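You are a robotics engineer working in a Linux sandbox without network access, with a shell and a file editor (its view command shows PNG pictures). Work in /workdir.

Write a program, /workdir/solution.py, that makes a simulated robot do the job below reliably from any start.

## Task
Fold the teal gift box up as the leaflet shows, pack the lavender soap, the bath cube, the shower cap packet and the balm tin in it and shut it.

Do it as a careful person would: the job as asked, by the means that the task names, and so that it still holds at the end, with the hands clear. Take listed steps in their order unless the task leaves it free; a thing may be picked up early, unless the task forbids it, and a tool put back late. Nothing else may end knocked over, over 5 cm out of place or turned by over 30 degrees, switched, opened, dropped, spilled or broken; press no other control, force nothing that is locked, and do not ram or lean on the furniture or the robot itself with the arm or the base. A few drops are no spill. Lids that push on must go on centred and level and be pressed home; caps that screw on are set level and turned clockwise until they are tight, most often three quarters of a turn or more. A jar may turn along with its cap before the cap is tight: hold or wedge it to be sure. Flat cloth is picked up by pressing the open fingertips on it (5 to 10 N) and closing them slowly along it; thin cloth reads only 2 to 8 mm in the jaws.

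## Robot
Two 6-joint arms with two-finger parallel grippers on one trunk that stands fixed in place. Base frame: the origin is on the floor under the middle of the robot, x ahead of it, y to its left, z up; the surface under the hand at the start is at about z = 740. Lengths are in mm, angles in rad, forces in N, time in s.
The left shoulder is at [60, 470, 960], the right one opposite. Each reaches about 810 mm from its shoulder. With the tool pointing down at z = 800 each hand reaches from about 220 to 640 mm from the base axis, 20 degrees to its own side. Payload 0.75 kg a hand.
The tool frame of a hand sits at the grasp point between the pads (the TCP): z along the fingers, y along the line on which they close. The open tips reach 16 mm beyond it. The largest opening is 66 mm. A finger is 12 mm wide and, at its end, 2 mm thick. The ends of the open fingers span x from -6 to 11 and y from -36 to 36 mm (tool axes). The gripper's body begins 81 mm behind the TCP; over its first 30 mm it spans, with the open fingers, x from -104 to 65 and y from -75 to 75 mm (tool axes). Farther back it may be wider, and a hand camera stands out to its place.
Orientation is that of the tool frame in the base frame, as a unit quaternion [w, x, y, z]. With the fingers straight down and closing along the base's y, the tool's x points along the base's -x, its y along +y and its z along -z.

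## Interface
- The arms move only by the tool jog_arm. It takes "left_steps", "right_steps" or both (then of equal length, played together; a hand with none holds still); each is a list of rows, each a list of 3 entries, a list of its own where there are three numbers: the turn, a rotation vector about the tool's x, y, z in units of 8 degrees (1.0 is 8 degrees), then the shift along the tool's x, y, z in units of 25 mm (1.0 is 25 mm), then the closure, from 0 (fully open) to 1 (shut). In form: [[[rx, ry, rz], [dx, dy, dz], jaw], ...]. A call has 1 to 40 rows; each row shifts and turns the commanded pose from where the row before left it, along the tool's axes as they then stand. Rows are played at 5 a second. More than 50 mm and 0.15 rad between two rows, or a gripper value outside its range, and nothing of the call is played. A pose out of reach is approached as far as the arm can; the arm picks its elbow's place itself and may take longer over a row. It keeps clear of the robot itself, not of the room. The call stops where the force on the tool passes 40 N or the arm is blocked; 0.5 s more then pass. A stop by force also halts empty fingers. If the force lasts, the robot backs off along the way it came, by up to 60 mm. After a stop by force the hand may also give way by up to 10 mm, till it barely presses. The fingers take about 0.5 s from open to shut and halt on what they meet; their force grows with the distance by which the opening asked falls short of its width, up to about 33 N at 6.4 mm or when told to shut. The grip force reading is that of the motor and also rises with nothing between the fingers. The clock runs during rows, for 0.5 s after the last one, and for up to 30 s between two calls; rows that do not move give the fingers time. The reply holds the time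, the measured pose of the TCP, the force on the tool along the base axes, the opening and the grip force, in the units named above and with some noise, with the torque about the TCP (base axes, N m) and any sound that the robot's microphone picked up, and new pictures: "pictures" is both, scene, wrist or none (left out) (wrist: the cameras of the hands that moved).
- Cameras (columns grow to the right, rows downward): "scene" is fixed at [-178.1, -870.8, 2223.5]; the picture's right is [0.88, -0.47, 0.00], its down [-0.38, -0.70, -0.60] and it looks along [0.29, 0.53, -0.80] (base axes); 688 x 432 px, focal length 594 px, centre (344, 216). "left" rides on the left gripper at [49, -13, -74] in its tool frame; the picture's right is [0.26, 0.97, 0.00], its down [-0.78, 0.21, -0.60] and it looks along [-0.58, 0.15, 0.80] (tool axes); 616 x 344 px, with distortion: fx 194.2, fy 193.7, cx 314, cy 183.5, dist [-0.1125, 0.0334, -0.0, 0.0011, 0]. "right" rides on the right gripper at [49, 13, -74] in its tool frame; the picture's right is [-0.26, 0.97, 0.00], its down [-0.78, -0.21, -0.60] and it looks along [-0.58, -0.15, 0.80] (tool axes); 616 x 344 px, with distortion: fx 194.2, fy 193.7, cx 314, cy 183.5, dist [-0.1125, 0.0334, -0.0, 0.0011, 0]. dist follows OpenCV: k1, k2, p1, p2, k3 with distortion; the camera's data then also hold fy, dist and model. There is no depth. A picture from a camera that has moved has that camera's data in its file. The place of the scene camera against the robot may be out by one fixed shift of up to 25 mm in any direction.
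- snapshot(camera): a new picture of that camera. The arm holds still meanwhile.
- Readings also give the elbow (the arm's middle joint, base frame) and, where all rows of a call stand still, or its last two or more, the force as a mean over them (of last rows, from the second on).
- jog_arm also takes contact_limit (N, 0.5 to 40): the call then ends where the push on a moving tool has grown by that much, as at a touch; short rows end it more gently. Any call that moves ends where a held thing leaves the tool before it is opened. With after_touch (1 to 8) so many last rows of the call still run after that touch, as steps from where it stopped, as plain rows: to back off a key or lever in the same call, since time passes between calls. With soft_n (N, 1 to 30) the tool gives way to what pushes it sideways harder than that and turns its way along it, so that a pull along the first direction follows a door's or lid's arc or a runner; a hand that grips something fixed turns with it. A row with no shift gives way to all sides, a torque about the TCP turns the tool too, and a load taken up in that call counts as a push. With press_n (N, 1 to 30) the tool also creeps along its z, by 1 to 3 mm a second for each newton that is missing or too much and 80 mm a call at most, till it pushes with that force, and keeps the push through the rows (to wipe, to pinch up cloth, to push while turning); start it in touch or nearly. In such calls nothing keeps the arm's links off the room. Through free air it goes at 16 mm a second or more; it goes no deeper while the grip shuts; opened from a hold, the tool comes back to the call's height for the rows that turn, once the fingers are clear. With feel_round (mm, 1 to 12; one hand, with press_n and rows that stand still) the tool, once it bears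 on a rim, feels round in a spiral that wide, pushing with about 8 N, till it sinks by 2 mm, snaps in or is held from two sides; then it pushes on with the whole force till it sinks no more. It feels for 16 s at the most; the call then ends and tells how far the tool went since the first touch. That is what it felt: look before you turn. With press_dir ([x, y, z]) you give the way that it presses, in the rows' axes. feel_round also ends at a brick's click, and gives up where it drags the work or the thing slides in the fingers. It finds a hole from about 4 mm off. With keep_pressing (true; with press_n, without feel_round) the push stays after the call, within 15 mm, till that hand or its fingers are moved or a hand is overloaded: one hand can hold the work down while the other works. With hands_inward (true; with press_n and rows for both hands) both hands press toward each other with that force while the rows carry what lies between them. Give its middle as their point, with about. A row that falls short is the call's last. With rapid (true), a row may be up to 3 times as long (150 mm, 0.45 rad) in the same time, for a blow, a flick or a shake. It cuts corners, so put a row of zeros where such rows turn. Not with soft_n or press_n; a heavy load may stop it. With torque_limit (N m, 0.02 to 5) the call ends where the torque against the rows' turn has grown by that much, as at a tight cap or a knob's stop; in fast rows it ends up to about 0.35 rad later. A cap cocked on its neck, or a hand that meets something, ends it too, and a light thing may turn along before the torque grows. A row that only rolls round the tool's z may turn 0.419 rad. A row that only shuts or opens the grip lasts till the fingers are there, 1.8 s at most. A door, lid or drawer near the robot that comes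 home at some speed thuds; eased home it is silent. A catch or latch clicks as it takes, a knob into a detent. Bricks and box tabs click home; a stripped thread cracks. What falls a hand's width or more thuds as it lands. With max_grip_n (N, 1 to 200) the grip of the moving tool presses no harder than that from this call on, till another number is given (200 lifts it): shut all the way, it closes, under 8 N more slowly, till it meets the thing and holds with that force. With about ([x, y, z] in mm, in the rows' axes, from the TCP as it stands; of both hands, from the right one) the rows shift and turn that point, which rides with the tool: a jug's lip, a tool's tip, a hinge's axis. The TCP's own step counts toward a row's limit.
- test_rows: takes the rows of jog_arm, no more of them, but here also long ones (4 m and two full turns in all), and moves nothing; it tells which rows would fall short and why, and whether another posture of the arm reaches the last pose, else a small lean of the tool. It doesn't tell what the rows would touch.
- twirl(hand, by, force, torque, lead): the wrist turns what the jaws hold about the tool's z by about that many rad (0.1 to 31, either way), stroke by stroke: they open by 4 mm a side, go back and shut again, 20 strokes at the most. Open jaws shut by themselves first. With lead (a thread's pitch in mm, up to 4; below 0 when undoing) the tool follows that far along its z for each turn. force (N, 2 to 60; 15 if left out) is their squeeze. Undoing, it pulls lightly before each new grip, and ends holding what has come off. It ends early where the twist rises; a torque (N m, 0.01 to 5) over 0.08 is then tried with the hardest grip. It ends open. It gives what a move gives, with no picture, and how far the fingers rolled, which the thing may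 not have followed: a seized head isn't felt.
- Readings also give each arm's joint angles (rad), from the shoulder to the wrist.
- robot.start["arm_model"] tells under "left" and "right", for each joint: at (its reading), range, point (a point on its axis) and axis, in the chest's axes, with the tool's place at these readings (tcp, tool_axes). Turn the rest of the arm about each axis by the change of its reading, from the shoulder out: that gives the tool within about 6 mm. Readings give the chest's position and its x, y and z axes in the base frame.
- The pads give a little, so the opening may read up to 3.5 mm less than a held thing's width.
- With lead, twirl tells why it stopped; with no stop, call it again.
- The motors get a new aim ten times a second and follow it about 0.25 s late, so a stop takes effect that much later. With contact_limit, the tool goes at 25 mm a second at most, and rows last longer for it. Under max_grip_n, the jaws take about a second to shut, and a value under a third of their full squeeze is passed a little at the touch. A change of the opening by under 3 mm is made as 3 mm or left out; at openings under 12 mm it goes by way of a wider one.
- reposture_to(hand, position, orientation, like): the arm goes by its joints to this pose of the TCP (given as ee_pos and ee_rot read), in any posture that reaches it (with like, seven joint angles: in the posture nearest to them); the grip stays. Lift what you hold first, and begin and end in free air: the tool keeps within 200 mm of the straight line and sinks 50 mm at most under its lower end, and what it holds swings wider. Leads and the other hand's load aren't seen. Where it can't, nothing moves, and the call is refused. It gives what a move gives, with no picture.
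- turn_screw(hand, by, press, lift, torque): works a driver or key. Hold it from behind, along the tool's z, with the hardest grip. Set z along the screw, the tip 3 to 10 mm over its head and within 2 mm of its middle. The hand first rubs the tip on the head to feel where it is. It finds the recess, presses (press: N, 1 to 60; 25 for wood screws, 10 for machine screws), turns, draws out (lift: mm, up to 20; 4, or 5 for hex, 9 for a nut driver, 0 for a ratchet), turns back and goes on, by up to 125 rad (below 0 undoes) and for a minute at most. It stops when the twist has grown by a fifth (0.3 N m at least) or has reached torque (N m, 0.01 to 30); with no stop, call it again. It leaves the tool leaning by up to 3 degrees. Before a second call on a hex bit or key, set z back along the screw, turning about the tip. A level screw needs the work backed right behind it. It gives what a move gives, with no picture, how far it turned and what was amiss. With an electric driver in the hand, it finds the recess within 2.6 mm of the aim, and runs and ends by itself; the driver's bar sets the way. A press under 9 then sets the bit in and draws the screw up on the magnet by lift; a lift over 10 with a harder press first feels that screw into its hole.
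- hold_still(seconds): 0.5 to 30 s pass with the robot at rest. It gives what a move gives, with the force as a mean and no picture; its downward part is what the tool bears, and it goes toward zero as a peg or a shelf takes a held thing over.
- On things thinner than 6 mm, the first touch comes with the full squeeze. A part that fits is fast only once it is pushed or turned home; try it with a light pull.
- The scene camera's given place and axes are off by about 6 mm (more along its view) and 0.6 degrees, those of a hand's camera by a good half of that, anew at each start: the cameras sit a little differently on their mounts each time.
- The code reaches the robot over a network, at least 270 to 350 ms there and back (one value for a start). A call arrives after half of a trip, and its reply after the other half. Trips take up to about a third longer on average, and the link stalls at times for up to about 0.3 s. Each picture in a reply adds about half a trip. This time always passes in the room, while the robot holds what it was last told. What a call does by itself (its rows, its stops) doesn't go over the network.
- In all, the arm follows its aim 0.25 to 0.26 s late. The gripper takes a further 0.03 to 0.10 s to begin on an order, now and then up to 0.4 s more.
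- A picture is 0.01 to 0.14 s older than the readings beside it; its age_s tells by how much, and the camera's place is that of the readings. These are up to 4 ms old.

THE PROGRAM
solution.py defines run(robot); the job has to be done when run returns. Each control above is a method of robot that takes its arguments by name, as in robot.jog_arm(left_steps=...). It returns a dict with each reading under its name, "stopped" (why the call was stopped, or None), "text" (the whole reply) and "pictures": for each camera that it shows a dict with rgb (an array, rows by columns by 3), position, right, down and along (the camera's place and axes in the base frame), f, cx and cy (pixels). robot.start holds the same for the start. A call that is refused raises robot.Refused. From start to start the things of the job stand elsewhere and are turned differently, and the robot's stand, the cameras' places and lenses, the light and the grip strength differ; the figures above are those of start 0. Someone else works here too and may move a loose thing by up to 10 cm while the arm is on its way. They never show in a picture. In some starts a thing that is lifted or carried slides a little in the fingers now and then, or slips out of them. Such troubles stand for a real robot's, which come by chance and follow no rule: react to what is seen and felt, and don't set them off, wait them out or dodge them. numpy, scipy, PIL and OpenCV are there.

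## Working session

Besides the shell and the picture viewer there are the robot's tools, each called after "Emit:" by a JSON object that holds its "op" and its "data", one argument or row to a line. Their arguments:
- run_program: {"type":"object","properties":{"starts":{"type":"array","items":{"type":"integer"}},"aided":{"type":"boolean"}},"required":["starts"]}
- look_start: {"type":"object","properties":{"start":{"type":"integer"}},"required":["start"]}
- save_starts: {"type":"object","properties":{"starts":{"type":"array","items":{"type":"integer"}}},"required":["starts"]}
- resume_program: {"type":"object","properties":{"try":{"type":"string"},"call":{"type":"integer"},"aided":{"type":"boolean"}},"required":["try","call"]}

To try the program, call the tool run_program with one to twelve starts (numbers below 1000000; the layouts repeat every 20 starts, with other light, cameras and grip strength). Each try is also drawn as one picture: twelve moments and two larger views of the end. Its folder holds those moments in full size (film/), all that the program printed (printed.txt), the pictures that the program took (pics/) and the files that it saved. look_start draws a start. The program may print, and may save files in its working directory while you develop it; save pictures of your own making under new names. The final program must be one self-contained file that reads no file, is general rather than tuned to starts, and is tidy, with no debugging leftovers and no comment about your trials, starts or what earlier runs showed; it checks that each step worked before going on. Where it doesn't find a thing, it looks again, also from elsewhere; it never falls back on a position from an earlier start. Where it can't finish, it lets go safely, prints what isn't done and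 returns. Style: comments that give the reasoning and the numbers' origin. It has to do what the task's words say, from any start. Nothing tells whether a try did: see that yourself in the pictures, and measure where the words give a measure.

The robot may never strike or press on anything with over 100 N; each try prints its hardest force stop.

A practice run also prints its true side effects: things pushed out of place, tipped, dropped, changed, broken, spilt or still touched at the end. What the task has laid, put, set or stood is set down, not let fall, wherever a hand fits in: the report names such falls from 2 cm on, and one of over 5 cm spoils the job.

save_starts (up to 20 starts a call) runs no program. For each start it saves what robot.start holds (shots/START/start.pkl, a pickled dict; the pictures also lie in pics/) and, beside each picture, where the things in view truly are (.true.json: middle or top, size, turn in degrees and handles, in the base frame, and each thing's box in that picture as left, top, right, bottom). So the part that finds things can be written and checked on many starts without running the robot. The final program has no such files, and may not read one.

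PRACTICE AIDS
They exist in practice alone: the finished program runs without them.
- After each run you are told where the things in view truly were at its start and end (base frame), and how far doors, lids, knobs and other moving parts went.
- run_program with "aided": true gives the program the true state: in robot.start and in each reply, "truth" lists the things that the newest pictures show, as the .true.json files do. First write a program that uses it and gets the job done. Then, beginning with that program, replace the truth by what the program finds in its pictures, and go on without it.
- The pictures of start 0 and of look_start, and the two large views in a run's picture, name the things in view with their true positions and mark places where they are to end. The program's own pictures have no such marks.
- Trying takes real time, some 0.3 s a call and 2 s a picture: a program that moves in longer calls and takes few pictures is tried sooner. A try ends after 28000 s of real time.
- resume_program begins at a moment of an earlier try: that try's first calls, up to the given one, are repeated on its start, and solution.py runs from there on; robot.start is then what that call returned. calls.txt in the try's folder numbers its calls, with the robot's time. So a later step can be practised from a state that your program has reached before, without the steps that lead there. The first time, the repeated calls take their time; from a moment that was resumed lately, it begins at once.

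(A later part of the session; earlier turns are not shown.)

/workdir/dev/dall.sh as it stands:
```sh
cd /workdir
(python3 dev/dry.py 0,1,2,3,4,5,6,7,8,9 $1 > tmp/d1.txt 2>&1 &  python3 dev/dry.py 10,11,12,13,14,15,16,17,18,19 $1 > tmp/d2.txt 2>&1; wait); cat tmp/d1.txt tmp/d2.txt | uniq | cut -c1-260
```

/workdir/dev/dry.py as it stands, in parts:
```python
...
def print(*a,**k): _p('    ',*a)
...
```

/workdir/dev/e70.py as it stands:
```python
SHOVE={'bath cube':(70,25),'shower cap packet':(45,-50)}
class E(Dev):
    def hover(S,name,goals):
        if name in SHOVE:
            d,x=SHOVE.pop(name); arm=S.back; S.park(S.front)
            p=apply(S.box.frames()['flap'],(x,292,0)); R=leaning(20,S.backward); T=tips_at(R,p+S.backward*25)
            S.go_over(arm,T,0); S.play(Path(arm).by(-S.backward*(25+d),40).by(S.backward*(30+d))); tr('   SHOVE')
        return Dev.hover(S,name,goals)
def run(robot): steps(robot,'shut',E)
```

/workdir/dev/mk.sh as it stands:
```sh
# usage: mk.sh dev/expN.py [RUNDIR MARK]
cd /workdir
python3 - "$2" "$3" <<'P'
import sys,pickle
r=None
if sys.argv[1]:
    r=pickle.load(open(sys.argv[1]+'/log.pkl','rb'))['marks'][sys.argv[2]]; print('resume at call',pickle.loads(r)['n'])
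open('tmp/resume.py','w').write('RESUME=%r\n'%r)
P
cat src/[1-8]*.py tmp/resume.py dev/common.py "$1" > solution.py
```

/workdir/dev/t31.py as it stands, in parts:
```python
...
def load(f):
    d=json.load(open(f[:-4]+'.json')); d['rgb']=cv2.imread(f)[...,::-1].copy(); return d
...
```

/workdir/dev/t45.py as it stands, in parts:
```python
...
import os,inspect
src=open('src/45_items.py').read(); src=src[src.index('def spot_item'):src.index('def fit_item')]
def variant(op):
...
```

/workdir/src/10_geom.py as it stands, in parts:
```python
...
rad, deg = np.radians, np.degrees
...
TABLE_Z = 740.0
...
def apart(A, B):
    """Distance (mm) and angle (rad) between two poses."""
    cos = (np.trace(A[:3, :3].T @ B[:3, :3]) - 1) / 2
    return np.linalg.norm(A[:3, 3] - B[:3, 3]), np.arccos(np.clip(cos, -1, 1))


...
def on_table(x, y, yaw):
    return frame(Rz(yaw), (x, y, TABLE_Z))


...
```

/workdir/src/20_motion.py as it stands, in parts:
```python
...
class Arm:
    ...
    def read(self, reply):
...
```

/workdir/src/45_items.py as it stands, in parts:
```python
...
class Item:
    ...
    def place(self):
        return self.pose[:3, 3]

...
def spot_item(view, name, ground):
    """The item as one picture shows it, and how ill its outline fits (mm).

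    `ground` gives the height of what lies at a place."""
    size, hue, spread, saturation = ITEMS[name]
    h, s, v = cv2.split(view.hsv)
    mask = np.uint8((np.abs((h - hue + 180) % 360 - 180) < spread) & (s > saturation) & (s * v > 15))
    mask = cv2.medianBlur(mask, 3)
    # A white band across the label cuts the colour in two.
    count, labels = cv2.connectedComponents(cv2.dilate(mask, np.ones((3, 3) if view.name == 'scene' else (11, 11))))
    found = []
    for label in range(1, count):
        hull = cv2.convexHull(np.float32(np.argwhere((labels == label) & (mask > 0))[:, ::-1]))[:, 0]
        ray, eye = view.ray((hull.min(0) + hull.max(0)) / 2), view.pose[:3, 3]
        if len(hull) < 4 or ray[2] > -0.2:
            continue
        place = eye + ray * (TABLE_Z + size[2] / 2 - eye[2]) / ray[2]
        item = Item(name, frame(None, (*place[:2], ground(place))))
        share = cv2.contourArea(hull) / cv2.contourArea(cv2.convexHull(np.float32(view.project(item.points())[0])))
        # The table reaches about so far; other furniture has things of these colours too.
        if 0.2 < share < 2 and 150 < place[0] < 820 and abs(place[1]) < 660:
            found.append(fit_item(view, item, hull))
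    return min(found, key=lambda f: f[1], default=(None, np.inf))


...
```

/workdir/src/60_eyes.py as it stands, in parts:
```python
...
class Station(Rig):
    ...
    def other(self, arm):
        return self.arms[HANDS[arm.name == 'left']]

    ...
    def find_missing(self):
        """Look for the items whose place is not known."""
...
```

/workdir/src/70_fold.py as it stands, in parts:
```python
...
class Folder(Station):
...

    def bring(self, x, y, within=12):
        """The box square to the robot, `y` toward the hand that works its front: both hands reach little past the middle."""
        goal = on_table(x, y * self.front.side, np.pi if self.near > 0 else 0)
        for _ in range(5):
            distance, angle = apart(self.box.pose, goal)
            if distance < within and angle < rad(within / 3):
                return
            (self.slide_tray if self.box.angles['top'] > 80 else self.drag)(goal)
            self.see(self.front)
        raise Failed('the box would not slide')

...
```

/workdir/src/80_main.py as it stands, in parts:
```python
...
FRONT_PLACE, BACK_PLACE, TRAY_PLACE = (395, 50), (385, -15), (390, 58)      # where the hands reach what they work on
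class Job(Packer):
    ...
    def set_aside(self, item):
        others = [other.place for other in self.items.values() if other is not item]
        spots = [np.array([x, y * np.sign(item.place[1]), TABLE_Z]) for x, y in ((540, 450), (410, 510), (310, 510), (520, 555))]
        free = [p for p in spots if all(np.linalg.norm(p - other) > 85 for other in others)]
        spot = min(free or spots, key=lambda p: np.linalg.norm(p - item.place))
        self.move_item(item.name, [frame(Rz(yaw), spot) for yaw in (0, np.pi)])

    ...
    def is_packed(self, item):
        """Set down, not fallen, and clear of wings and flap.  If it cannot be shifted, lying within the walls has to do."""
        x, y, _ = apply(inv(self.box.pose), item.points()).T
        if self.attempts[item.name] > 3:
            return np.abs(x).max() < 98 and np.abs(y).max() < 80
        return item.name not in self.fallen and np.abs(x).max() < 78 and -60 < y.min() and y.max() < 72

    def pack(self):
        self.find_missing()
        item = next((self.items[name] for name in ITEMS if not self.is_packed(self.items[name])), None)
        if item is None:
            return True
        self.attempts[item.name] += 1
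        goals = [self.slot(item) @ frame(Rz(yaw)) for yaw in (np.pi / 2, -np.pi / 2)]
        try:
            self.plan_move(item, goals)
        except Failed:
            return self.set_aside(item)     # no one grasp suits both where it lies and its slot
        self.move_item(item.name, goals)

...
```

```bash
cd /workdir; python3 - <<'E'
p='src/45_items.py'; s=open(p).read()
old=s[s.index("    mask = cv2.medianBlur(mask, 3)"):s.index("        ray, eye = view.ray")]
new='''    mask = cv2.medianBlur(mask, 3)
    if view.name != 'scene':        # from close by, the card's tan edges show as thin lines
        mask = cv2.morphologyEx(mask, cv2.MORPH_OPEN, np.ones((3, 3)))
    # A white band across the label cuts the colour in two.
    count, labels = cv2.connectedComponents(cv2.dilate(mask, np.ones((3, 3) if view.name == 'scene' else (11, 11))))
    found = []
    for label in range(1, count):
        pixels = np.float32(np.argwhere((labels == label) & (mask > 0))[:, ::-1])
        hull = cv2.convexHull(pixels)[:, 0]
        if len(pixels) < cv2.contourArea(hull) / 4:     # a mere fringe: purple on teal blurs into blue
            continue
'''
s=s.replace(old,new); open(p,'w').write(s)
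p='src/80_main.py'; s=open(p).read()
old=s[s.index("        if self.attempts[item.name] > 3:"):s.index("    def pack(self)")]
new='''        attempts = self.attempts[item.name]
        if attempts > 3:
            return np.abs(x).max() < 98 and np.abs(y).max() < 80
        return attempts and item.name not in self.fallen and np.abs(x).max() < 78 and -60 < y.min() and y.max() < 72

'''
s=s.replace(old,new); open(p,'w').write(s)
E
cat > dev/t46.py <<'E'
import pickle,glob,numpy as np
for run in sorted(glob.glob('runs/0[4-6]*/log.pkl')):
    try: L=pickle.load(open(run,'rb'))
    except Exception as e: continue
    for k,s in enumerate(L.get('shots',[])):
        b=s['truth'].get('teal gift box')
        if b and 'box' in s and isinstance(s['box'],tuple):
            d=s['box'][0][:2,3]-b['centre'][:2]
            if np.linalg.norm(d)>28: print(run[5:-8],k,s['tag'],d.round())
E
python3 dev/t46.py
```

```text
040_start19 16 flat [  4. -41.]
040_start19 17 flap [  4. -41.]
042_start19 3 lid half [   1. -143.]
045_start0 42 see front [  5. -31.]
046_start6 13 see  [-44.  13.]
046_start6 14 see  [-41.  11.]
046_start6 15 see  [-35.  10.]
046_start6 16 see  [-32.   8.]
046_start6 17 see  [-29.   7.]
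048_start6 4 see  [-45.  13.]
048_start6 9 see  [-40.  12.]
048_start6 14 see  [-36.   9.]
052_start2 39 see  [-12.  32.]
057_start133 7 see back [ -7. -38.]
057_start133 8 see  [ -8. -29.]
057_start133 28 see  [  0. -31.]
057_start133 29 see  [-5. 61.]
057_start133 30 see  [-9. 76.]
057_start133 31 see  [-3. 70.]
057_start133 33 see wing+ [20. 66.]
057_start133 35 see  [-1. 56.]
057_start133 36 see wing+ [-6. 47.]
057_start133 37 see  [17. 24.]
057_start133 46 see  [25. 46.]
057_start133 48 see  [-18. -26.]
059_start197 30 see front [ -5. -33.]
065_start406 59 see  [  63. -345.]
065_start406 69 see  [  56. -178.]
068_start406 6 see  [-20. -67.]
```

```bash
cd /workdir
sh dev/mk.sh dev/e70.py runs/065_start406 flap
```

```text
resume at call 452
```

Emit:
{"op": "resume_program", "data": {
  "try": "065_start406",
  "call": 452,
  "aided": true
}}

```text
start 406: the program ran to its end; ended at 2542 s after 427 calls; force stops 0; side effects: none; picture: runs/069_start406/film.png
truly, at the start (base frame, mm): teal gift box middle [438.0, 40.0, 741.0], turned 154.0 degrees; lavender soap middle [570.0, 424.0, 751.0], turned 150.0 degrees; teal gift box inside top [438.0, 39.0, 742.0], turned 154.0 degrees; bath cube middle [426.0, -335.0, 752.0], turned 83.0 degrees; shower cap packet middle [689.0, -149.0, 749.0], turned 41.0 degrees; balm tin middle [380.0, 306.0, 750.0], turned -169.0 degrees; teal gift box right front ear middle [375.0, 189.0, 741.0], turned to -0.0 degrees (shut 90.0, open 0.0); teal gift box inner wall middle [509.0, 186.0, 741.0], turned to -0.0 degrees (shut 90.0, open 0.0); teal gift box wall top middle [497.0, 161.0, 741.0], turned to -0.0 degrees (shut 90.0, open 0.0); teal gift box front wall middle [484.0, 135.0, 741.0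], turned to -0.0 degrees (shut 90.0, open 0.0); teal gift box right side middle [328.0, 93.0, 741.0], turned to 0.0 degrees (shut 90.0, open 0.0); teal gift box right lid wing middle [245.0, -101.0, 741.0], turned to 0.0 degrees (shut 90.0, open 0.0); teal gift box right back ear middle [283.0, -2.0, 741.0], turned to 0.0 degrees (shut 90.0, open 0.0); teal gift box lid middle [348.0, -147.0, 741.0], turned to 0.0 degrees (shut 90.0, open 0.0); teal gift box back wall middle [392.0, -55.0, 741.0], turned to -0.0 degrees (shut 90.0, open 0.0); teal gift box lid flap middle [305.0, -235.0, 741.0], turned to 0.0 degrees (shut 90.0, open 0.0)
truly, at the end (base frame, mm): teal gift box middle [414.0, 165.0, 741.0], turned 161.0 degrees; lavender soap middle [444.0, 124.0, 753.0], turned 72.0 degrees; teal gift box inside top [414.0, 164.0, 742.0], turned 161.0 degrees; bath cube middle [396.0, 202.0, 754.0], turned 163.0 degrees; shower cap packet middle [516.0, -557.0, 749.0], turned 0.0 degrees; balm tin middle [460.0, 175.0, 752.0], turned -97.0 degrees; teal gift box right side middle [323.0, 196.0, 767.0], turned to 89.1 degrees (shut 90.0, open 0.0); teal gift box wall top middle [439.0, 238.0, 793.0], turned to 85.4 degrees (shut 90.0, open 0.0); teal gift box front wall middle [440.0, 240.0, 767.0], turned to 89.5 degrees (shut 90.0, open 0.0); teal gift box inner wall middle [439.0, 235.0, 768.0], turned to 93.8 degrees (shut 90.0, open 0.0); teal gift box lid flap middle [324.0, -100.0, 802.0], turned to 80.3 degrees (shut 90.0, open 0.0); teal gift box right back ear middle [325.0, 117.0, 767.0], turned to 96.7 degrees (shut 90.0, open 0.0); teal gift box left side middle [506.0, 133.0, 767.0], turned to 89.0 degrees (shut 90.0, open 0.0); teal gift box back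 wall middle [380.0, 65.0, 747.0], turned to 12.3 degrees (shut 90.0, open 0.0); teal gift box left lid wing middle [433.0, -58.0, 787.0], turned to 97.3 degrees (shut 90.0, open 0.0); teal gift box lid middle [348.0, -29.0, 766.0], turned to -1.5 degrees (shut 90.0, open 0.0)
truly, parts that move: teal gift box right front ear turns from 90 (shut) to 0 (open) degrees: -0 at the start, -0 to 89.6 on the way, 89.6 at the end; teal gift box inner wall turns from 90 (shut) to 0 (open) degrees: -0 at the start, -0 to 93.8 on the way, 93.8 at the end; teal gift box wall top turns from 90 (shut) to 0 (open) degrees: -0 at the start, -0 to 85.6 on the way, 85.4 at the end; teal gift box front wall turns from 90 (shut) to 0 (open) degrees: -0 at the start, -0 to 89.5 on the way, 89.5 at the end; teal gift box right side turns from 90 (shut) to 0 (open) degrees: 0 at the start, 0 to 89.1 on the way, 89.1 at the end; teal gift box right lid wing turns from 90 (shut) to 0 (open) degrees: 0 at the start, 0 to 98.3 on the way, 98.1 at the end; teal gift box right back ear turns from 90 (shut) to 0 (open) degrees: 0 at the start, 0 to 164.9 on the way, 96.7 at the end; teal gift box lid turns from 90 (shut) to 0 (open) degrees: 0 at the start, -1.5 to 0 on the way, -1.5 at the end
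NOT DONE not everything is packed
```

```bash
cd /workdir; cut -c1-200 runs/069_start406/trace.txt; sh dev/dall.sh
```

```text
   #0 spot soap left [572. 426. 740.] m0.7  err [1.8 2.4] 0
   #1 spot soap left [572. 426. 740.] m0.6  err [2.  2.3] 0
[468]#2 v3 393,62,179 
   #3 spot soap left [429.  31. 742.] m1.0  err [5.2 1.4] 2
   SHOVE
   #4 spot cube right [ 540. -452.  740.] m1.4  err [6.6 0.3] -5
   #5 spot cube right [ 539. -450.  740.] m0.7  err [5.8 2.1] 1
[487]#6 v2 417,121,161 !off [ 5.5 -3.7] tilt 0 ear_b+:94(!152) back:20(!15)
   #7 spot cube right [353. 100. 742.] m1.0  err [2.9 1.7] 1
   #8 spot soap left
   #9 spot tin left [409. 511. 740.] m0.6  err [2.9 2.1] -5
   #10 spot cap left
   #11 spot soap right [445.  88. 742.] m2.0  err [3.1 3.4] 3
   #12 spot cap right
   #13 spot cap left
   #14 spot cap right [ 523. -554.  740.] m1.4  err [5.1 3.9] -0
   #15 spot tin left [408. 510. 740.] m0.4  err [2.1 1.5] -13
   #16 spot tin left [408. 511. 740.] m0.4  err [2.2 1.7] -5
[510]#17 v2 414,124,162 ear_b+:94(!152) back:20(!15)
   #18 spot tin left [462. 138. 742.] m0.6  err [4.1 2.1] 11
   SHOVE
   #19 spot cap right [ 523. -556.  740.] m1.2  err [5.3 2. ] 1
   #20 spot cap right [ 524. -556.  740.] m0.8  err [5.5 1.9] -0
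[529]#21 v3 422,162,163 !off [4.2 1.1] tilt 0 ear_b+:94(!126)
   #22 spot cap right [ 520. -555.  740.] m1.3  err [5.2 1.7] 0
   #23 spot soap scene [443. 127. 742.] m2.4  err [-5.   5.7] -13
   #24 spot cube scene [378. 120. 742.] m2.4  err [9.  3.7] 6
   #25 spot tin scene [467. 168. 742.] m1.6  err [ 4.5 -3.7] 13
   #26 spot cube left [372. 118. 742.] m0.6  err [3.5 1.7] -0
   #27 spot cube left [372. 118. 742.] m0.6  err [3.4 1.6] 1
[548]#28 v2 417,165,160 !off [ 3.2 -0.1] tilt 0 back:20(!12)
   #29 spot cube left [399. 203. 742.] m1.2  err [3.3 1.1] 2
   #30 spot cap right [ 521. -555.  740.] m1.4  err [5.7 1.7] 1
   #31 spot cap right [ 521. -556.  740.] m0.9  err [5.6 1.4] 0
[567]#32 v4 417,166,161 back:20(!12)
   #33 spot cap right [ 521. -555.  740.] m1.2  err [5.6 1.9] 1
   #34 spot cap right [ 520. -555.  740.] m1.1  err [5.2 1.8] 1
   #35 spot cap right [ 521. -555.  740.] m0.8  err [5.8 1.9] 1
[584]#36 v4 417,166,161 !off [3.  0.9] tilt 0 back:20(!12)
   #37 spot cap right [ 519. -555.  740.] m1.1  err [6.2 2.2] 0
   #38 spot cap right [ 519. -555.  740.] m1.1  err [6.1 1.9] 1
   #39 spot cap right [ 519. -555.  740.] m0.8  err [5.9 1.9] -0
[598]#40 v3 418,165,161 !off [ 3.9 -0.1] tilt 0 
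   #41 spot cap right [ 521. -556.  740.] m1.3  err [5.5 2.1] 1
   #42 spot cap right [ 520. -556.  740.] m1.0  err [5.2 1.8] -0
   #43 spot cap right [ 521. -556.  740.] m0.8  err [5.6 1.7] 0
[612]#44 v3 418,165,161 !off [3.8 0.1] tilt 0 
   #45 spot cap right [ 522. -555.  740.] m1.2  err [5.3 1.8] 1
   #46 spot cap right [ 522. -555.  740.] m1.3  err [5.2 2.1] 1
   #47 spot cap right [ 523. -555.  740.] m0.7  err [5.7 1.7] 0
[629]#48 v3 418,165,161 !off [3.9 0.2] tilt 0 
   #49 spot cap right [ 523. -555.  740.] m1.3  err [6.2 2.1] 0
   #50 spot cap right [ 523. -556.  740.] m1.2  err [5.8 1.4] 0
   #51 spot cap right [ 523. -556.  740.] m0.9  err [5.9 1.4] -0
[643]#52 v3 418,165,161 !off [4.  0.2] tilt 0 
   #53 spot cap right [ 520. -555.  740.] m1.3  err [5.2 1.6] 1
   #54 spot cap right [ 520. -555.  740.] m1.0  err [5.5 1.5] 1
   #55 spot cap right [ 521. -556.  740.] m0.8  err [5.7 1.5] 0
[658]#56 v3 418,165,161 !off [3.8 0.2] tilt 0 
   #57 spot cap right [ 519. -555.  740.] m1.1  err [6.  1.6] 0
   #58 spot cap right [ 519. -556.  740.] m1.1  err [5.6 1.4] 1
   #59 spot cap right [ 519. -556.  740.] m0.8  err [6.4 1.1] -1
[675]#60 v3 418,165,161 !off [ 4.  -0.1] tilt 0 
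   #61 spot cap right [ 521. -555.  740.] m1.4  err [5.9 2.3] 2
   #62 spot cap right [ 521. -555.  740.] m1.1  err [5.7 2.1] -0
   #63 spot cap right [ 521. -555.  740.] m0.8  err [6.4 2. ] 0
[688]#64 v3 418,166,161 !off [4.  1.4] tilt 0 
   #65 spot cap right [ 519. -555.  740.] m1.0  err [6.2 1.9] 0
   #66 spot cap right [ 519. -555.  740.] m1.0  err [6.  1.8] 0
   #67 spot cap right [ 519. -556.  740.] m0.7  err [6.1 1.4] -0
[706]#68 v3 418,165,161 !off [3.9 0.3] tilt 0 
   #69 spot cap right [ 518. -554.  740.] m1.2  err [5.5 1.6] 0
   #70 spot cap right [ 519. -555.  740.] m1.2  err [5.7 1.4] 1
   #71 spot cap right [ 519. -555.  740.] m0.8  err [6. 1.] -0
[724]#72 v3 418,165,161 !off [4.  0.3] tilt 0 
   #73 spot cap right [ 521. -554.  740.] m1.2  err [5.3 1.8] 1
   #74 spot cap right [ 521. -555.  740.] m0.9  err [5.2 1.3] 0
   #75 spot cap right [ 521. -555.  740.] m0.7  err [5.4 1. ] 1
[741]#76 v3 418,166,161 !off [3.9 1.5] tilt 0 
   #77 spot cap right [ 522. -555.  740.] m0.9  err [5.7 1.7] -0
   #78 spot cap right [ 522. -556.  740.] m1.0  err [5.7 1.4] 0
   #79 spot cap right [ 522. -556.  740.] m0.8  err [5.7 1.1] 0
[758]#80 v3 418,167,161 !off [3.9 1.8] tilt 0 
   #81 spot cap right [ 521. -556.  740.] m0.9  err [5.7 1.4] 0
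   #82 spot cap right [ 521. -555.  740.] m1.0  err [5.6 1.5] 1
   #83 spot cap right [ 521. -555.  740.] m0.8  err [5.6 1.6] -0
[772]#84 v3 418,165,161 !off [3.9 0.2] tilt 0 
   #85 spot cap right [ 521. -556.  740.] m1.4  err [5.1 2.2] 1
   #86 spot cap right [ 521. -556.  740.] m1.0  err [5.4 2.3] 0
   #87 spot cap right [ 521. -556.  740.] m0.9  err [5.3 2.1] 0
[787]#88 v3 418,166,161 !off [3.8 1.4] tilt 0 
   #89 spot cap right [ 520. -555.  740.] m1.0  err [5.7 2.4] 1
   #90 spot cap right [ 519. -555.  740.] m1.1  err [5.3 2.3] 0
   #91 spot cap right [ 520. -555.  740.] m0.8  err [5.6 2. ] 0
[801]#92 v3 418,165,161 !off [ 3.9 -0. ] tilt 0 
   #93 spot cap right [ 519. -555.  740.] m1.1  err [6.2 1.7] 0
   #94 spot cap right [ 519. -556.  740.] m1.0  err [6.  1.5] 1
   #95 spot cap right [ 519. -556.  740.] m0.8  err [6.4 1.4] 1
[819]#96 v3 418,165,161 !off [3.9 0.1] tilt 0 
   #97 spot cap right [ 521. -555.  740.] m1.1  err [5.7 1.4] 1
   #98 spot cap right [ 520. -555.  740.] m1.0  err [5.5 1.5] 0
   #99 spot cap right [ 521. -555.  740.] m0.8  err [5.7 1.4] -1
[837]#100 v3 418,165,161 !off [3.8 0.1] tilt 0 
   #101 spot cap right [ 520. -555.  740.] m1.1  err [6.2 2.5] 1
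   #102 spot cap right [ 520. -556.  740.] m0.9  err [6.  2.3] -0
   #103 spot cap right [ 520. -556.  740.] m0.8  err [6.1 1.8] 0
[856]#104 v3 418,165,161 !off [3.9 0.2] tilt 0 
   #105 spot cap right [ 519. -556.  740.] m0.9  err [6.3 1.3] 0
   #106 spot cap right [ 519. -555.  740.] m1.1  err [6.  1.9] 1
   #107 spot cap right [ 519. -555.  740.] m0.8  err [6.1 1.7] 0
[871]#108 v3 418,165,161 !off [4.  0.1] tilt 0 
   #109 spot cap right [ 522. -555.  740.] m1.0  err [5.8 1.9] 0
NOT DONE not everything is packed
   MISHAP 871
0 709s cap0/13 cub0/13 soa0/84 cub12/142 tin0/81 cap0/136 | 
1 760s cap0/13 cub0/13 tin0/13 soa0/84 cub12/142 tin0/81 cap0/136 | plat 14 shut/raise_lid | leaf -6 wingF/bend | joint 41 pack/carry | q4 148 inner/bend
2 717s cap0/13 tin0/13 soa0/84 cub12/142 tin0/81 cap0/136 | q4 150 inner/bend
3 734s cap0/13 cub0/13 soa0/84 cub12/142 tin0/81 cap0/136 | leaf -6 wingF/bend | joint 43 pack/carry
4 778s cap0/13 soa0/13 tin0/13 cub32/15 soa0/84 cub12/143 tin0/81 cap0/136 | joint 36 pack/carry
5 785s tin0/13 cub0/13 soa0/13 cap0/13 soa0/84 cub22/144 tin0/81 cap0/136 | q4 164 inner/bend
6 746s cub0/13 tin0/13 cap42/38 soa0/84 cub12/143 tin0/81 cap0/136 | joint 44 pack/carry | q4 123 clear/carry
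7 742s tin0/13 cap0/13 soa0/140 cub0/85 tin12/139 cap0/80 | leaf -10 wingF/bend | q4 172 inner/bend
8 742s cub0/13 cap32/35 soa0/84 cub22/143 tin0/81 cap0/136 | joint 41 clear/move_item | q4 91 clear/carry
9 763s cub0/13 soa0/13 tin0/13 soa0/83 cub12/142 tin0/81 cap0/136 | plat 12 shut/raise_lid | leaf -0 wingF/bend | q4 141 inner/bend
10 774s cap0/13 cub0/13 tin0/13 soa0/13 soa0/84 cub22/143 tin0/81 cap0/136 | 
11 735s tin0/13 cap0/13 soa0/84 cub22/119 tin0/81 cap0/136 | 
12 787s cub12/13 tin0/13 soa0/13 cap0/34 soa0/83 cub12/142 tin0/81 cap0/136 | joint 49 pack/carry
13 779s cap0/13 tin0/13 cub0/13 soa0/13 soa0/84 cub22/143 tin0/81 cap0/136 | plat 13 shut/raise_lid | q4 149 inner/bend
14 743s cub0/13 tin0/31 soa12/85 cub22/144 tin0/81 cap0/136 | leaf -6 wingF/bend | reach 8 shut/park* | joint 54 wingF/squeeze*
15 726s soa0/13 soa0/83 cub22/133 tin0/81 cap0/126 | 
16 767s cub0/13 soa0/13 cap0/13 soa0/84 cub12/142 tin0/81 cap0/136 | leaf -4 wingF/bend | joint 50 pack/carry | q4 138 inner/bend
17 753s cap0/13 cub0/13 soa0/13 soa0/84 cub22/144 tin0/81 cap0/136 | leaf -6 wingF/bend
18 740s cub12/13 cap22/34 soa0/84 cub22/143 tin0/81 cap0/136 | leaf -14 wingF/bend | q4 125 inner/bend
19 762s cub0/27 soa0/13 tin0/13 soa0/83 cub22/143 tin0/81 cap0/136 | leaf -2 wingF/bend | q4 181 inner/bend
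```

```bash
cd /workdir; python3 - <<'E'
p='src/70_fold.py'; s=open(p).read()
old=s[s.index("    def bring(self"):s.index("            (self.slide_tray if")]
new='''    def bring(self, x, y, within=12):
        """The box square to the robot, `y` toward the hand that works its front: both hands reach little past the middle.

        Returns how often it had to be slid."""
        goal = on_table(x, y * self.front.side, np.pi if self.near > 0 else 0)
        for slides in range(5):
            distance, angle = apart(self.box.pose, goal)
            if distance < within and angle < rad(within / 3):
                return slides
'''
s=s.replace(old,new); open(p,'w').write(s)
p='src/80_main.py'; s=open(p).read()
s=s.replace('''    def pack(self):
        self.find_missing()
''','''    def pack(self):
        if self.bring(*TRAY_PLACE, within=30):
            self.items.clear()
        self.find_missing()
''')
s=s.replace('''        others = [other.place for other in self.items.values() if other is not item]
        spots = [np.array([x, y * np.sign(item.place[1]), TABLE_Z]) for x, y in ((540, 450), (410, 510), (310, 510), (520, 555))]
        free = [p for p in spots if all(np.linalg.norm(p - other) > 85 for other in others)]
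''','''        """To the nearest free one of four spots, beside the hands' lane and well within their reach."""
        spots = [(x, y * np.sign(item.place[1]), TABLE_Z) for x, y in ((540, 450), (410, 510), (310, 510), (520, 555))]
        free = [p for p in spots
                if all(np.linalg.norm(p - other.place) > (20 if other is item else 85) for other in self.items.values())]
''')
open(p,'w').write(s)
E
sed -n '/def in_the_way/,/def start_crease/p' src/80_main.py; sh dev/mk.sh dev/e70.py runs/065_start406 flap
```

```text
    def in_the_way(self, item):
        """On the blank, where it will lie, in the lane of the hands at its ends, or at the limit of reach."""
        x, y = item.place[0], item.place[1] * self.front.side
        reach = min(np.linalg.norm((item.place - S)[:2]) for S in SHOULDER.values())
        return self.ground(item.place) > TABLE_Z or (-410 < y < 315 and x < 615) or (-465 < y < 415 and 300 < x < 490) \
            or reach > 585

    def set_aside(self, item):
        """To the nearest free one of four spots, beside the hands' lane and well within their reach."""
        spots = [(x, y * np.sign(item.place[1]), TABLE_Z) for x, y in ((540, 450), (410, 510), (310, 510), (520, 555))]
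        free = [p for p in spots
                if all(np.linalg.norm(p - other.place) > (20 if other is item else 85) for other in self.items.values())]
        spot = min(free or spots, key=lambda p: np.linalg.norm(p - item.place))
        self.move_item(item.name, [frame(Rz(yaw), spot) for yaw in (0, np.pi)])

    def clear_table(self):
        self.find_missing()
        crowding = [item for item in self.items.values() if self.in_the_way(item)]
        if not crowding:
            return True
        self.set_aside(max(crowding, key=lambda item: abs(item.place[1])))

    def start_crease(self, arm, name, place=0, lean=0):
resume at call 452
```

Emit:
{"op": "resume_program", "data": {
  "try": "065_start406",
  "call": 452,
  "aided": true
}}

```text
start 406: the program ran to its end; ended at 2071 s after 182 calls; force stops 0; side effects: none; picture: runs/070_start406/film.png
truly, at the start (base frame, mm): teal gift box middle [438.0, 40.0, 741.0], turned 154.0 degrees; lavender soap middle [570.0, 424.0, 751.0], turned 150.0 degrees; teal gift box inside top [438.0, 39.0, 742.0], turned 154.0 degrees; bath cube middle [426.0, -335.0, 752.0], turned 83.0 degrees; shower cap packet middle [689.0, -149.0, 749.0], turned 41.0 degrees; balm tin middle [380.0, 306.0, 750.0], turned -169.0 degrees; teal gift box right front ear middle [375.0, 189.0, 741.0], turned to -0.0 degrees (shut 90.0, open 0.0); teal gift box inner wall middle [509.0, 186.0, 741.0], turned to -0.0 degrees (shut 90.0, open 0.0); teal gift box wall top middle [497.0, 161.0, 741.0], turned to -0.0 degrees (shut 90.0, open 0.0); teal gift box front wall middle [484.0, 135.0, 741.0], turned to -0.0 degrees (shut 90.0, open 0.0); teal gift box right side middle [328.0, 93.0, 741.0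], turned to 0.0 degrees (shut 90.0, open 0.0); teal gift box right lid wing middle [245.0, -101.0, 741.0], turned to 0.0 degrees (shut 90.0, open 0.0); teal gift box right back ear middle [283.0, -2.0, 741.0], turned to 0.0 degrees (shut 90.0, open 0.0); teal gift box lid middle [348.0, -147.0, 741.0], turned to 0.0 degrees (shut 90.0, open 0.0); teal gift box back wall middle [392.0, -55.0, 741.0], turned to -0.0 degrees (shut 90.0, open 0.0); teal gift box lid flap middle [305.0, -235.0, 741.0], turned to 0.0 degrees (shut 90.0, open 0.0)
truly, at the end (base frame, mm): teal gift box wall top middle [376.0, 142.0, 793.0], turned to 79.8 degrees (shut 90.0, open 0.0); teal gift box front wall middle [376.0, 144.0, 767.0], turned to 89.5 degrees (shut 90.0, open 0.0); teal gift box lid flap middle [377.0, 136.0, 775.0], turned to 89.0 degrees (shut 90.0, open 0.0); teal gift box lid middle [387.0, 59.0, 795.0], turned to 90.7 degrees (shut 90.0, open 0.0); teal gift box right side middle [291.0, 53.0, 767.0], turned to 91.4 degrees (shut 90.0, open 0.0); teal gift box left side middle [482.0, 77.0, 767.0], turned to 89.2 degrees (shut 90.0, open 0.0); teal gift box back wall middle [396.0, -15.0, 767.0], turned to 87.7 degrees (shut 90.0, open 0.0)
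truly, parts that move: teal gift box right front ear turns from 90 (shut) to 0 (open) degrees: -0 at the start, -0 to 89.8 on the way, 89.6 at the end; teal gift box inner wall turns from 90 (shut) to 0 (open) degrees: -0 at the start, -0 to 99.3 on the way, 99.3 at the end; teal gift box wall top turns from 90 (shut) to 0 (open) degrees: -0 at the start, -0 to 85.6 on the way, 79.8 at the end; teal gift box front wall turns from 90 (shut) to 0 (open) degrees: -0 at the start, -0 to 89.8 on the way, 89.5 at the end; teal gift box right side turns from 90 (shut) to 0 (open) degrees: 0 at the start, 0 to 91.6 on the way, 91.4 at the end; teal gift box right lid wing turns from 90 (shut) to 0 (open) degrees: 0 at the start, 0 to 98.3 on the way, 97 at the end; teal gift box right back ear turns from 90 (shut) to 0 (open) degrees: 0 at the start, 0 to 153.3 on the way, 92.3 at the end; teal gift box lid turns from 90 (shut) to 0 (open) degrees: 0 at the start, -1.9 to 90.7 on the way, 90.7 at the end
done
```

```bash
cd /workdir; cut -c1-200 runs/070_start406/trace.txt | head -70
```

```text
   #0 spot soap left [572. 426. 740.] m0.8  err [2.  2.4] 0
   #1 spot soap left [572. 426. 740.] m0.6  err [1.7 2.3] 0
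[469]#2 v3 392,62,179 !off [3.4 0.7] tilt 0 
   #3 spot soap left [429.  31. 742.] m0.9  err [4.7 0.7] 2
   SHOVE
   #4 spot cube right [ 539. -450.  740.] m0.9  err [5.7 1.9] -0
   #5 spot cube right [ 539. -450.  740.] m0.6  err [6.  1.7] -1
[485]#6 v2 422,126,158 !off [ 3.5 -2.5] tilt 0 ear_b+:94(!138) back:20(!14)
   #7 spot cube right [357.  94. 742.] m0.9  err [2.9 2.3] 2
[494]#8 v3 389,55,-180 !off [ 4.8 -2.9] tilt 0 ear_b+:94(!128) back:20(!14)
   #9 spot soap scene [427.  27. 742.] m1.4  err [ 4.4 -0.6] -3
   #10 spot cube scene [353.   5. 742.] m2.1  err [8.5 7. ] 2
   #11 spot cap scene [ 523. -554.  740.] m2.2  err [5.5 3.9] -11
   #12 spot tin left [409. 512. 740.] m2.0  err [3.1 2.7] 2
   #13 spot cube left [347.  -1. 742.] m0.7  err [3.3 1.1] 3
   #14 spot cube left [348.  -1. 742.] m0.6  err [4.2 0.8] 1
[510]#15 v2 382,152,-116 ear_b+:94(!119) back:20(!8)
   #16 spot cube left [425.  84. 742.] m2.1  err [ 3.5 -2.8] 6
[518]#17 v3 400,60,-178 !off [3.1 2.2] tilt 0 ear_b+:94(!119)
   #18 spot soap scene [439.  31. 742.] m1.5  err [ 3.5 -0.4] -4
   #19 spot cube scene [371.  -0. 742.] m2.4  err [10.   8.7] 0
   #20 spot cap scene [ 524. -553.  740.] m2.1  err [5.5 4.7] -6
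   #21 spot tin left [409. 512. 740.] m1.8  err [3.1 3.2] -12
   #22 spot cube right [364.  -9. 742.] m1.9  err [2.6 0.1] 8
   #23 spot cube right [366.  -8. 742.] m0.6  err [4.6 0.7] 0
   #24 spot cube right [365.  -8. 742.] m0.7  err [4.3 1.2] -0
[537]#25 v2 404,60,-178 !off [6.7 2.3] tilt 0 
   #26 spot cube right [363.  97. 742.] m0.8  err [3.6 2.6] -2
   #27 spot tin left [408. 510. 740.] m0.4  err [2.2 1.2] -5
   #28 spot tin left [408. 510. 740.] m0.3  err [2.1 1.5] -12
[554]#29 v2 401,60,-178 !off [3.7 1. ] tilt 0 
   #30 spot tin left [438.  91. 742.] m0.9  err [3.4 0.4] -12
   SHOVE
   #31 spot cap right [ 523. -556.  740.] m1.5  err [5.4 2.2] 2
   #32 spot cap right [ 524. -556.  740.] m0.8  err [5.9 1.9] -0
[579]#33 v3 379,98,-178 !off [2.8 4.3] tilt 0 ear_b+:94(!101)
   #34 spot cap right [361.  37. 742.] m0.6  err [3.4 1.1] -1
[586]#35 v2 394,58,-179 !off [ 4.7 -0.5] tilt 0 top:87(!81) inner:93(!98)
   #36 spot soap scene [428.  26. 742.] m2.4  err [ 0.2 -3.8] 2
   #37 spot tin scene [436.  75. 742.] m3.4  err [  6.9 -16.2] -4
   #38 spot cap scene [380.   1. 742.] m2.0  err [9.9 0.1] 4
   #39 spot cube left [358.  97. 742.] m2.7  err [4.7 1.7] -1
   #40 spot cap left [376.   1. 742.] m0.8  err [5.9 0.4] 0
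   #41 spot cap left [375.   0. 742.] m1.2  err [ 4.8 -0.8] -3
[603]#42 v3 392,61,-180 !off [3.5 2. ] tilt 0 top:87(!81) inner:93(!98) back:10(!4)
   #43 spot cap left [360.  23. 742.] m1.0  err [ 3.7 -2.3] -2
== mark pack call 604 t 1945.2
[616]#44 v3 390,65,-172 !off [3.8 0.8] tilt 0 lid:48 back:91 flap:81 top:87(!80)
[631]#45 v2 389,67,-172 lid:89 back:88 flap:88 top:87(!80) inner:93(!99)
== mark shut call 632 t 2071.1
```

```bash
cd /workdir; cat src/50_calib.py; awk '{ if (length($0)>125) print FILENAME": "FNR": "length($0) }' src/*.py; python3 -m pyflakes --version 2>&1 | head -1; grep -n -i "start [0-9]\|trial\|earlier run\|TODO\|debug\|try [0-9]" src/*.py
```

```text
# --------------------------------------------------------------------------
# Calibration.  The flat blank is a large target of known shape, so a few
# pictures of it give each arm's joint offsets and each camera's true mount.
# --------------------------------------------------------------------------
def rest_pose(hand):
    """Up and to the arm's own side, out of the other arm's way."""
    side = np.sign(SHOULDER[hand][1])
    return frame(Rz(-side * rad(35)) @ DOWN, (290, side * 330, 960))


def calibration_poses(hand, target, count, rng):
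    """Poses above the table that show `target` and tell most about the twelve unknowns of an arm."""
    side = np.sign(SHOULDER[hand][1])
    options = []
    while len(options) < 150:
        p = np.array([rng.uniform(310, 470), side * rng.uniform(-20, 260), rng.uniform(840, 900)])
        fingers = unit(target + np.r_[rng.uniform(-90, 90, 2), 0] - p)
        spin = rng.uniform(-np.pi, np.pi)
        T = frame(tool_axes(fingers, (np.cos(spin), np.sin(spin), 0)), p)
        q = ik(hand, T, USUAL_WRIST)
        if fingers[2] < -0.68 and in_range(q, 0.2) and q[4] > 0.35 and abs(q[3]) < 1.3 and abs(q[5]) < 2 \
                and gap_to_platform(T) > 20:
            J = np.array([untwist(inv(T) @ fk(hand, q + d)) for d in np.eye(6) / 1000]).T
            options.append((q[5], T, np.hstack([J, np.eye(6)]) / np.array([2, 2, 2, 0.5, 0.5, 0.5])[:, None]))
    known = np.diag(1 / np.r_[[60.0] * 6, [6.0] * 3, [4.0] * 3] ** 2)
    chosen = []
    for _ in range(count):
        best = max(range(len(options)), key=lambda i: np.linalg.slogdet(known + options[i][2].T @ options[i][2])[1])
        chosen.append(options.pop(best))
        known = known + chosen[-1][2].T @ chosen[-1][2]
    return [T for _, T, _ in sorted(chosen, key=lambda c: c[0])]


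def camera_pose(hand, q, mount, errors):
    """Where a hand's camera truly is, given the arm's errors: of the joints, of its base and of the camera's mount."""
    return errors[1] @ fk(hand, q + errors[0]) @ mount @ errors[2]


def solve_calibration(shots, blank):
    """The errors of both arms and the blank's pose, from (hand, joints, mount, camera in box frame, weight)."""
    # Spreads (mrad, mm) as stated for the robot: some degrees a joint; about 0.3 degrees and 4 mm a mount.
    spread = np.r_[np.tile(np.repeat([60.0, 60, 4, 2, 5, 4], 3), 2), 100, 50, 50]

    def unpack(x):
        arms = {h: (e[:6] / 1000, frame(None, SHOULDER[h]) @ twist(e[6:12]) @ frame(None, -SHOULDER[h]), twist(e[12:]))
                for h, e in zip(HANDS, x[:36].reshape(2, 18))}
        return arms, on_table(blank[0, 3] + x[37], blank[1, 3] + x[38], yaw_of(blank) + x[36] / 1000)

    def errors(x):
        arms, pose = unpack(x)
        return [root @ untwist(inv(pose @ seen) @ camera_pose(h, q, mount, arms[h])) for h, q, mount, seen, root in shots]

    fit = least_squares(lambda x: np.concatenate(errors(x) + [x / spread]), np.zeros(len(spread)), x_scale=spread,
                        loss='soft_l1', f_scale=2)
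    return (*unpack(fit.x), np.array([np.linalg.norm(e) for e in errors(fit.x)]))


def weight_root(hessian):
    """Whitening for a camera pose: the picture's own doubt (1 px) plus that of the readings (1 mrad, 0.3 mm)."""
    cov = np.linalg.inv(hessian + 1e-6 * np.eye(6)) + np.diag([1, 1, 1, 0.3, 0.3, 0.3]) ** 2
    return np.linalg.cholesky(np.linalg.inv(cov)).T


def fit_calibration(views, mounts, blank):
    """The errors of each arm, and the blank's pose, from close views of it.

    The second round starts from the first one's result, and so brings in views that were too far off before."""
    found = dict.fromkeys(HANDS, (np.zeros(6), np.eye(4), np.eye(4)))
    for rough in (True, False):
        shots = []
        for view in views:
            view.pose = camera_pose(view.name, view.q, mounts[view.name], found[view.name])
            start = find_blank([view], blank) if rough else blank
            seen, hessian = locate_camera(view, Box(start), (35, 25, 15, 8, 4, 3) if rough else (15, 8, 4, 3))
            if hessian is not None:
                shots.append((view.name, view.q, mounts[view.name], inv(start) @ seen, weight_root(hessian)))
        while True:
            if min(sum(shot[0] == hand for shot in shots) for hand in HANDS) < (2 if rough else 5):
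                raise Failed('the pictures of the blank do not agree')
            found, pose, misfit = solve_calibration(shots, blank)
            if misfit.max() < 5:
                break
            del shots[misfit.argmax()]
        blank = pose
    return found, blank
src/40_vision.py: 127: 132
src/40_vision.py: 192: 131
src/40_vision.py: 205: 128
src/40_vision.py: 212: 126
src/40_vision.py: 252: 128
src/60_eyes.py: 71: 130
src/60_eyes.py: 159: 130
src/60_eyes.py: 181: 131
src/70_fold.py: 98: 133
src/70_fold.py: 251: 127
src/70_fold.py: 339: 128
src/70_fold.py: 350: 133
src/75_pack.py: 38: 126
src/80_main.py: 161: 126
python3.13: No module named pyflakes
```

```bash
cd /workdir; awk '{ if (length($0)>120) print FILENAME":"FNR": "$0 }' src/*.py; cat src/[1-9]*.py > tmp/final.py; python3 - <<'E'
import ast,re
s=open('/workdir/tmp/final.py').read(); t=ast.parse(s)
names=set()
for n in ast.walk(t):
    if isinstance(n,(ast.FunctionDef,ast.ClassDef)): names.add(n.name)
    if isinstance(n,ast.Attribute) and isinstance(n.ctx,ast.Store): names.add(n.attr)
    if isinstance(n,ast.Name) and isinstance(n.ctx,ast.Store) and len(n.id)>1: names.add(n.id)
for n in sorted(names):
    if len(re.findall(r'\b'+n+r'\b',s))<2: print('unused',n)
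for f in ast.walk(t):
    if isinstance(f,ast.FunctionDef):
        loads={n.id for n in ast.walk(f) if isinstance(n,ast.Name) and isinstance(n.ctx,ast.Load)}
        stores={n.id for n in ast.walk(f) if isinstance(n,ast.Name) and isinstance(n.ctx,ast.Store)}|{a.arg for a in f.args.args}
        u=stores-loads-{'_','self'}
        if u: print(f.name,u)
E
grep -n "\.felt\|\.fallen" src/*.py
```

```text
src/15_body.py:46:     return min(gap_to_blocks(apply(inv(B) @ A, block_points(a)), b), gap_to_blocks(apply(inv(A) @ B, block_points(b)), a))
src/20_motion.py:188:                 arm.trim = np.clip(arm.trim + 0.2 * np.clip(arm.q - q, -0.01, 0.01) * (np.abs(way) > 0.99), -0.012, 0.012)
src/40_vision.py:127:         return ((self.view.project(carried(frames, self.panel[g], self.local[g]), pose)[0] - self.found[g]) * self.normal[g]).sum(1)
src/40_vision.py:177:                 seen = sum(v.covers(frames) + (v.name != 'scene' and 4 * Rims(v, frames, among=RIM_MOVED[name]).on_cuts())
src/40_vision.py:192:         moves = [frame(Rz(a * step / 200), (x * step, y * step, 0)) for x, y, a in np.vstack([np.zeros(3), np.eye(3), -np.eye(3)])]
src/40_vision.py:205:         return box.but({n: box.angles[n] + d for n, d in zip(names, x[3:])}, box.pose @ frame(Rz(x[2] / 1000), (x[0], x[1], 0)))
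src/40_vision.py:212:         rims = [Rims(v, varied(x).frames(), T).search(reach if v.name != 'scene' else 2.5) for v, T in zip(views, cameras(x))]
src/40_vision.py:250:     """How firmly a view pins down a crease or the box's place: rim points, weighed by how far a degree or mm moves them.
src/40_vision.py:252:     In a picture that was taken, only points that lie on an edge count; from another `pose`, all that the fingers leave free."""
src/50_calib.py:52:         return [root @ untwist(inv(pose @ seen) @ camera_pose(h, q, mount, arms[h])) for h, q, mount, seen, root in shots]
src/60_eyes.py:61:         """The pose at travel height from which the hand comes down to T: back along its lean, away from the other hand."""
src/60_eyes.py:71:         """Up, across at a height that clears everything, and down to T.  Returns the path and the least gap on the way across."""
src/60_eyes.py:150:         """A new pose for the hand, with the way there free, from which its camera tells most about a crease or the place."""
src/60_eyes.py:159:             if joint_room(arm, [T]) > 0.4 and all(apart(T, U)[0] > 50 for U in used) and self.room(arm, T, OPEN, obstacles) > 25 \
src/60_eyes.py:177:                     loose = {n: (min(low, best.angles[n] - 5), best.angles[n], high) for n, (low, _, high) in loose.items()}
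src/60_eyes.py:180:             met = {what: sum(telling(view, self.box, what) for view in views[1:]) / need for what, need in needs.items()}
src/60_eyes.py:181:             poses = (self.vantage(arm, views[-1], what, used) for what in sorted(met, key=met.get) if looks_left and met[what] < 1)
src/70_fold.py:98:         """Grip the finished front wall near the robot's end, leaning out of the lid's way.  A hard grip would lever the tabs out."""
src/70_fold.py:106:         The tips grip little better than the table, so they stand far apart, and the one it turns about presses lightly."""
src/70_fold.py:135:         """The box square to the robot, `y` toward the hand that works its front: both hands reach little past the middle.
src/70_fold.py:199:         """Take a panel by its faces, turn the hand till the creases are at `peak`, and let go where they come to `rest`."""
src/70_fold.py:251:         """The hand from the front (end -1) or the back (1), `slope` degrees down, its lower fingertip at (y, z) of the box."""
src/70_fold.py:313:             R = self.box.pose[:3, :3] @ tool_axes((0, -np.sin(rad(lean)), -np.cos(rad(lean))), (0.14 * self.near, 0, -1))
src/70_fold.py:339:         """The back wall comes up till the ears stop it; only then does the lid's own crease fold.  The hand stays behind it."""
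src/70_fold.py:350:         """Pose and opening with the upper tip on the lid and the lower one on the flap, till that one has to leave the wall room."""
src/75_pack.py:16:         """The robot keeps off its platform by its readings, which differ from the true pose, so both have to be clear."""
src/75_pack.py:32:         """The hand on the item's side, a grasp across its width with as little lean as will reach, and one of the goals.
src/75_pack.py:38:         for (care, skew), arm, lean in product(((1, 0), (0.3, 0), (0.3, 15), (0.3, -15)), arms, rad((0, 12, 22, 32, 42, 52))):
src/80_main.py:34:                 if all(np.linalg.norm(p - other.place) > (20 if other is item else 85) for other in self.items.values())]
src/80_main.py:68:         self.see(arm, {name: (angle - 5, 89, 104), 'ear_f' + name[-1]: (-45, -12, 3), 'ear_b' + name[-1]: (-45, -12, 3)})
src/80_main.py:141:         self.see(self.back, {name: wing, 'back': self.about('back', 10), 'lid': self.about('lid', 5), 'flap': (-5, 10, 35)})
src/80_main.py:161:         """The hand can turn 146 degrees, so the lid is lowered for it.  What spring the flap keeps will hold the lid shut."""
src/80_main.py:180:         """Set down, not fallen, and clear of wings and flap.  If it cannot be shifted, lying within the walls has to do."""
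unused Rx
unused felt
unused run
scan_creases {'sweep'}
low_course {'arm'}
src/20_motion.py:40:        self.felt = np.array(reply[self.name + '_ft_force'])
src/75_pack.py:13:        self.fallen = set()
src/75_pack.py:107:            self.fallen.add(item.name)
src/75_pack.py:110:            self.fallen.discard(item.name)
src/80_main.py:185:        return attempts and item.name not in self.fallen and np.abs(x).max() < 78 and -60 < y.min() and y.max() < 72
```

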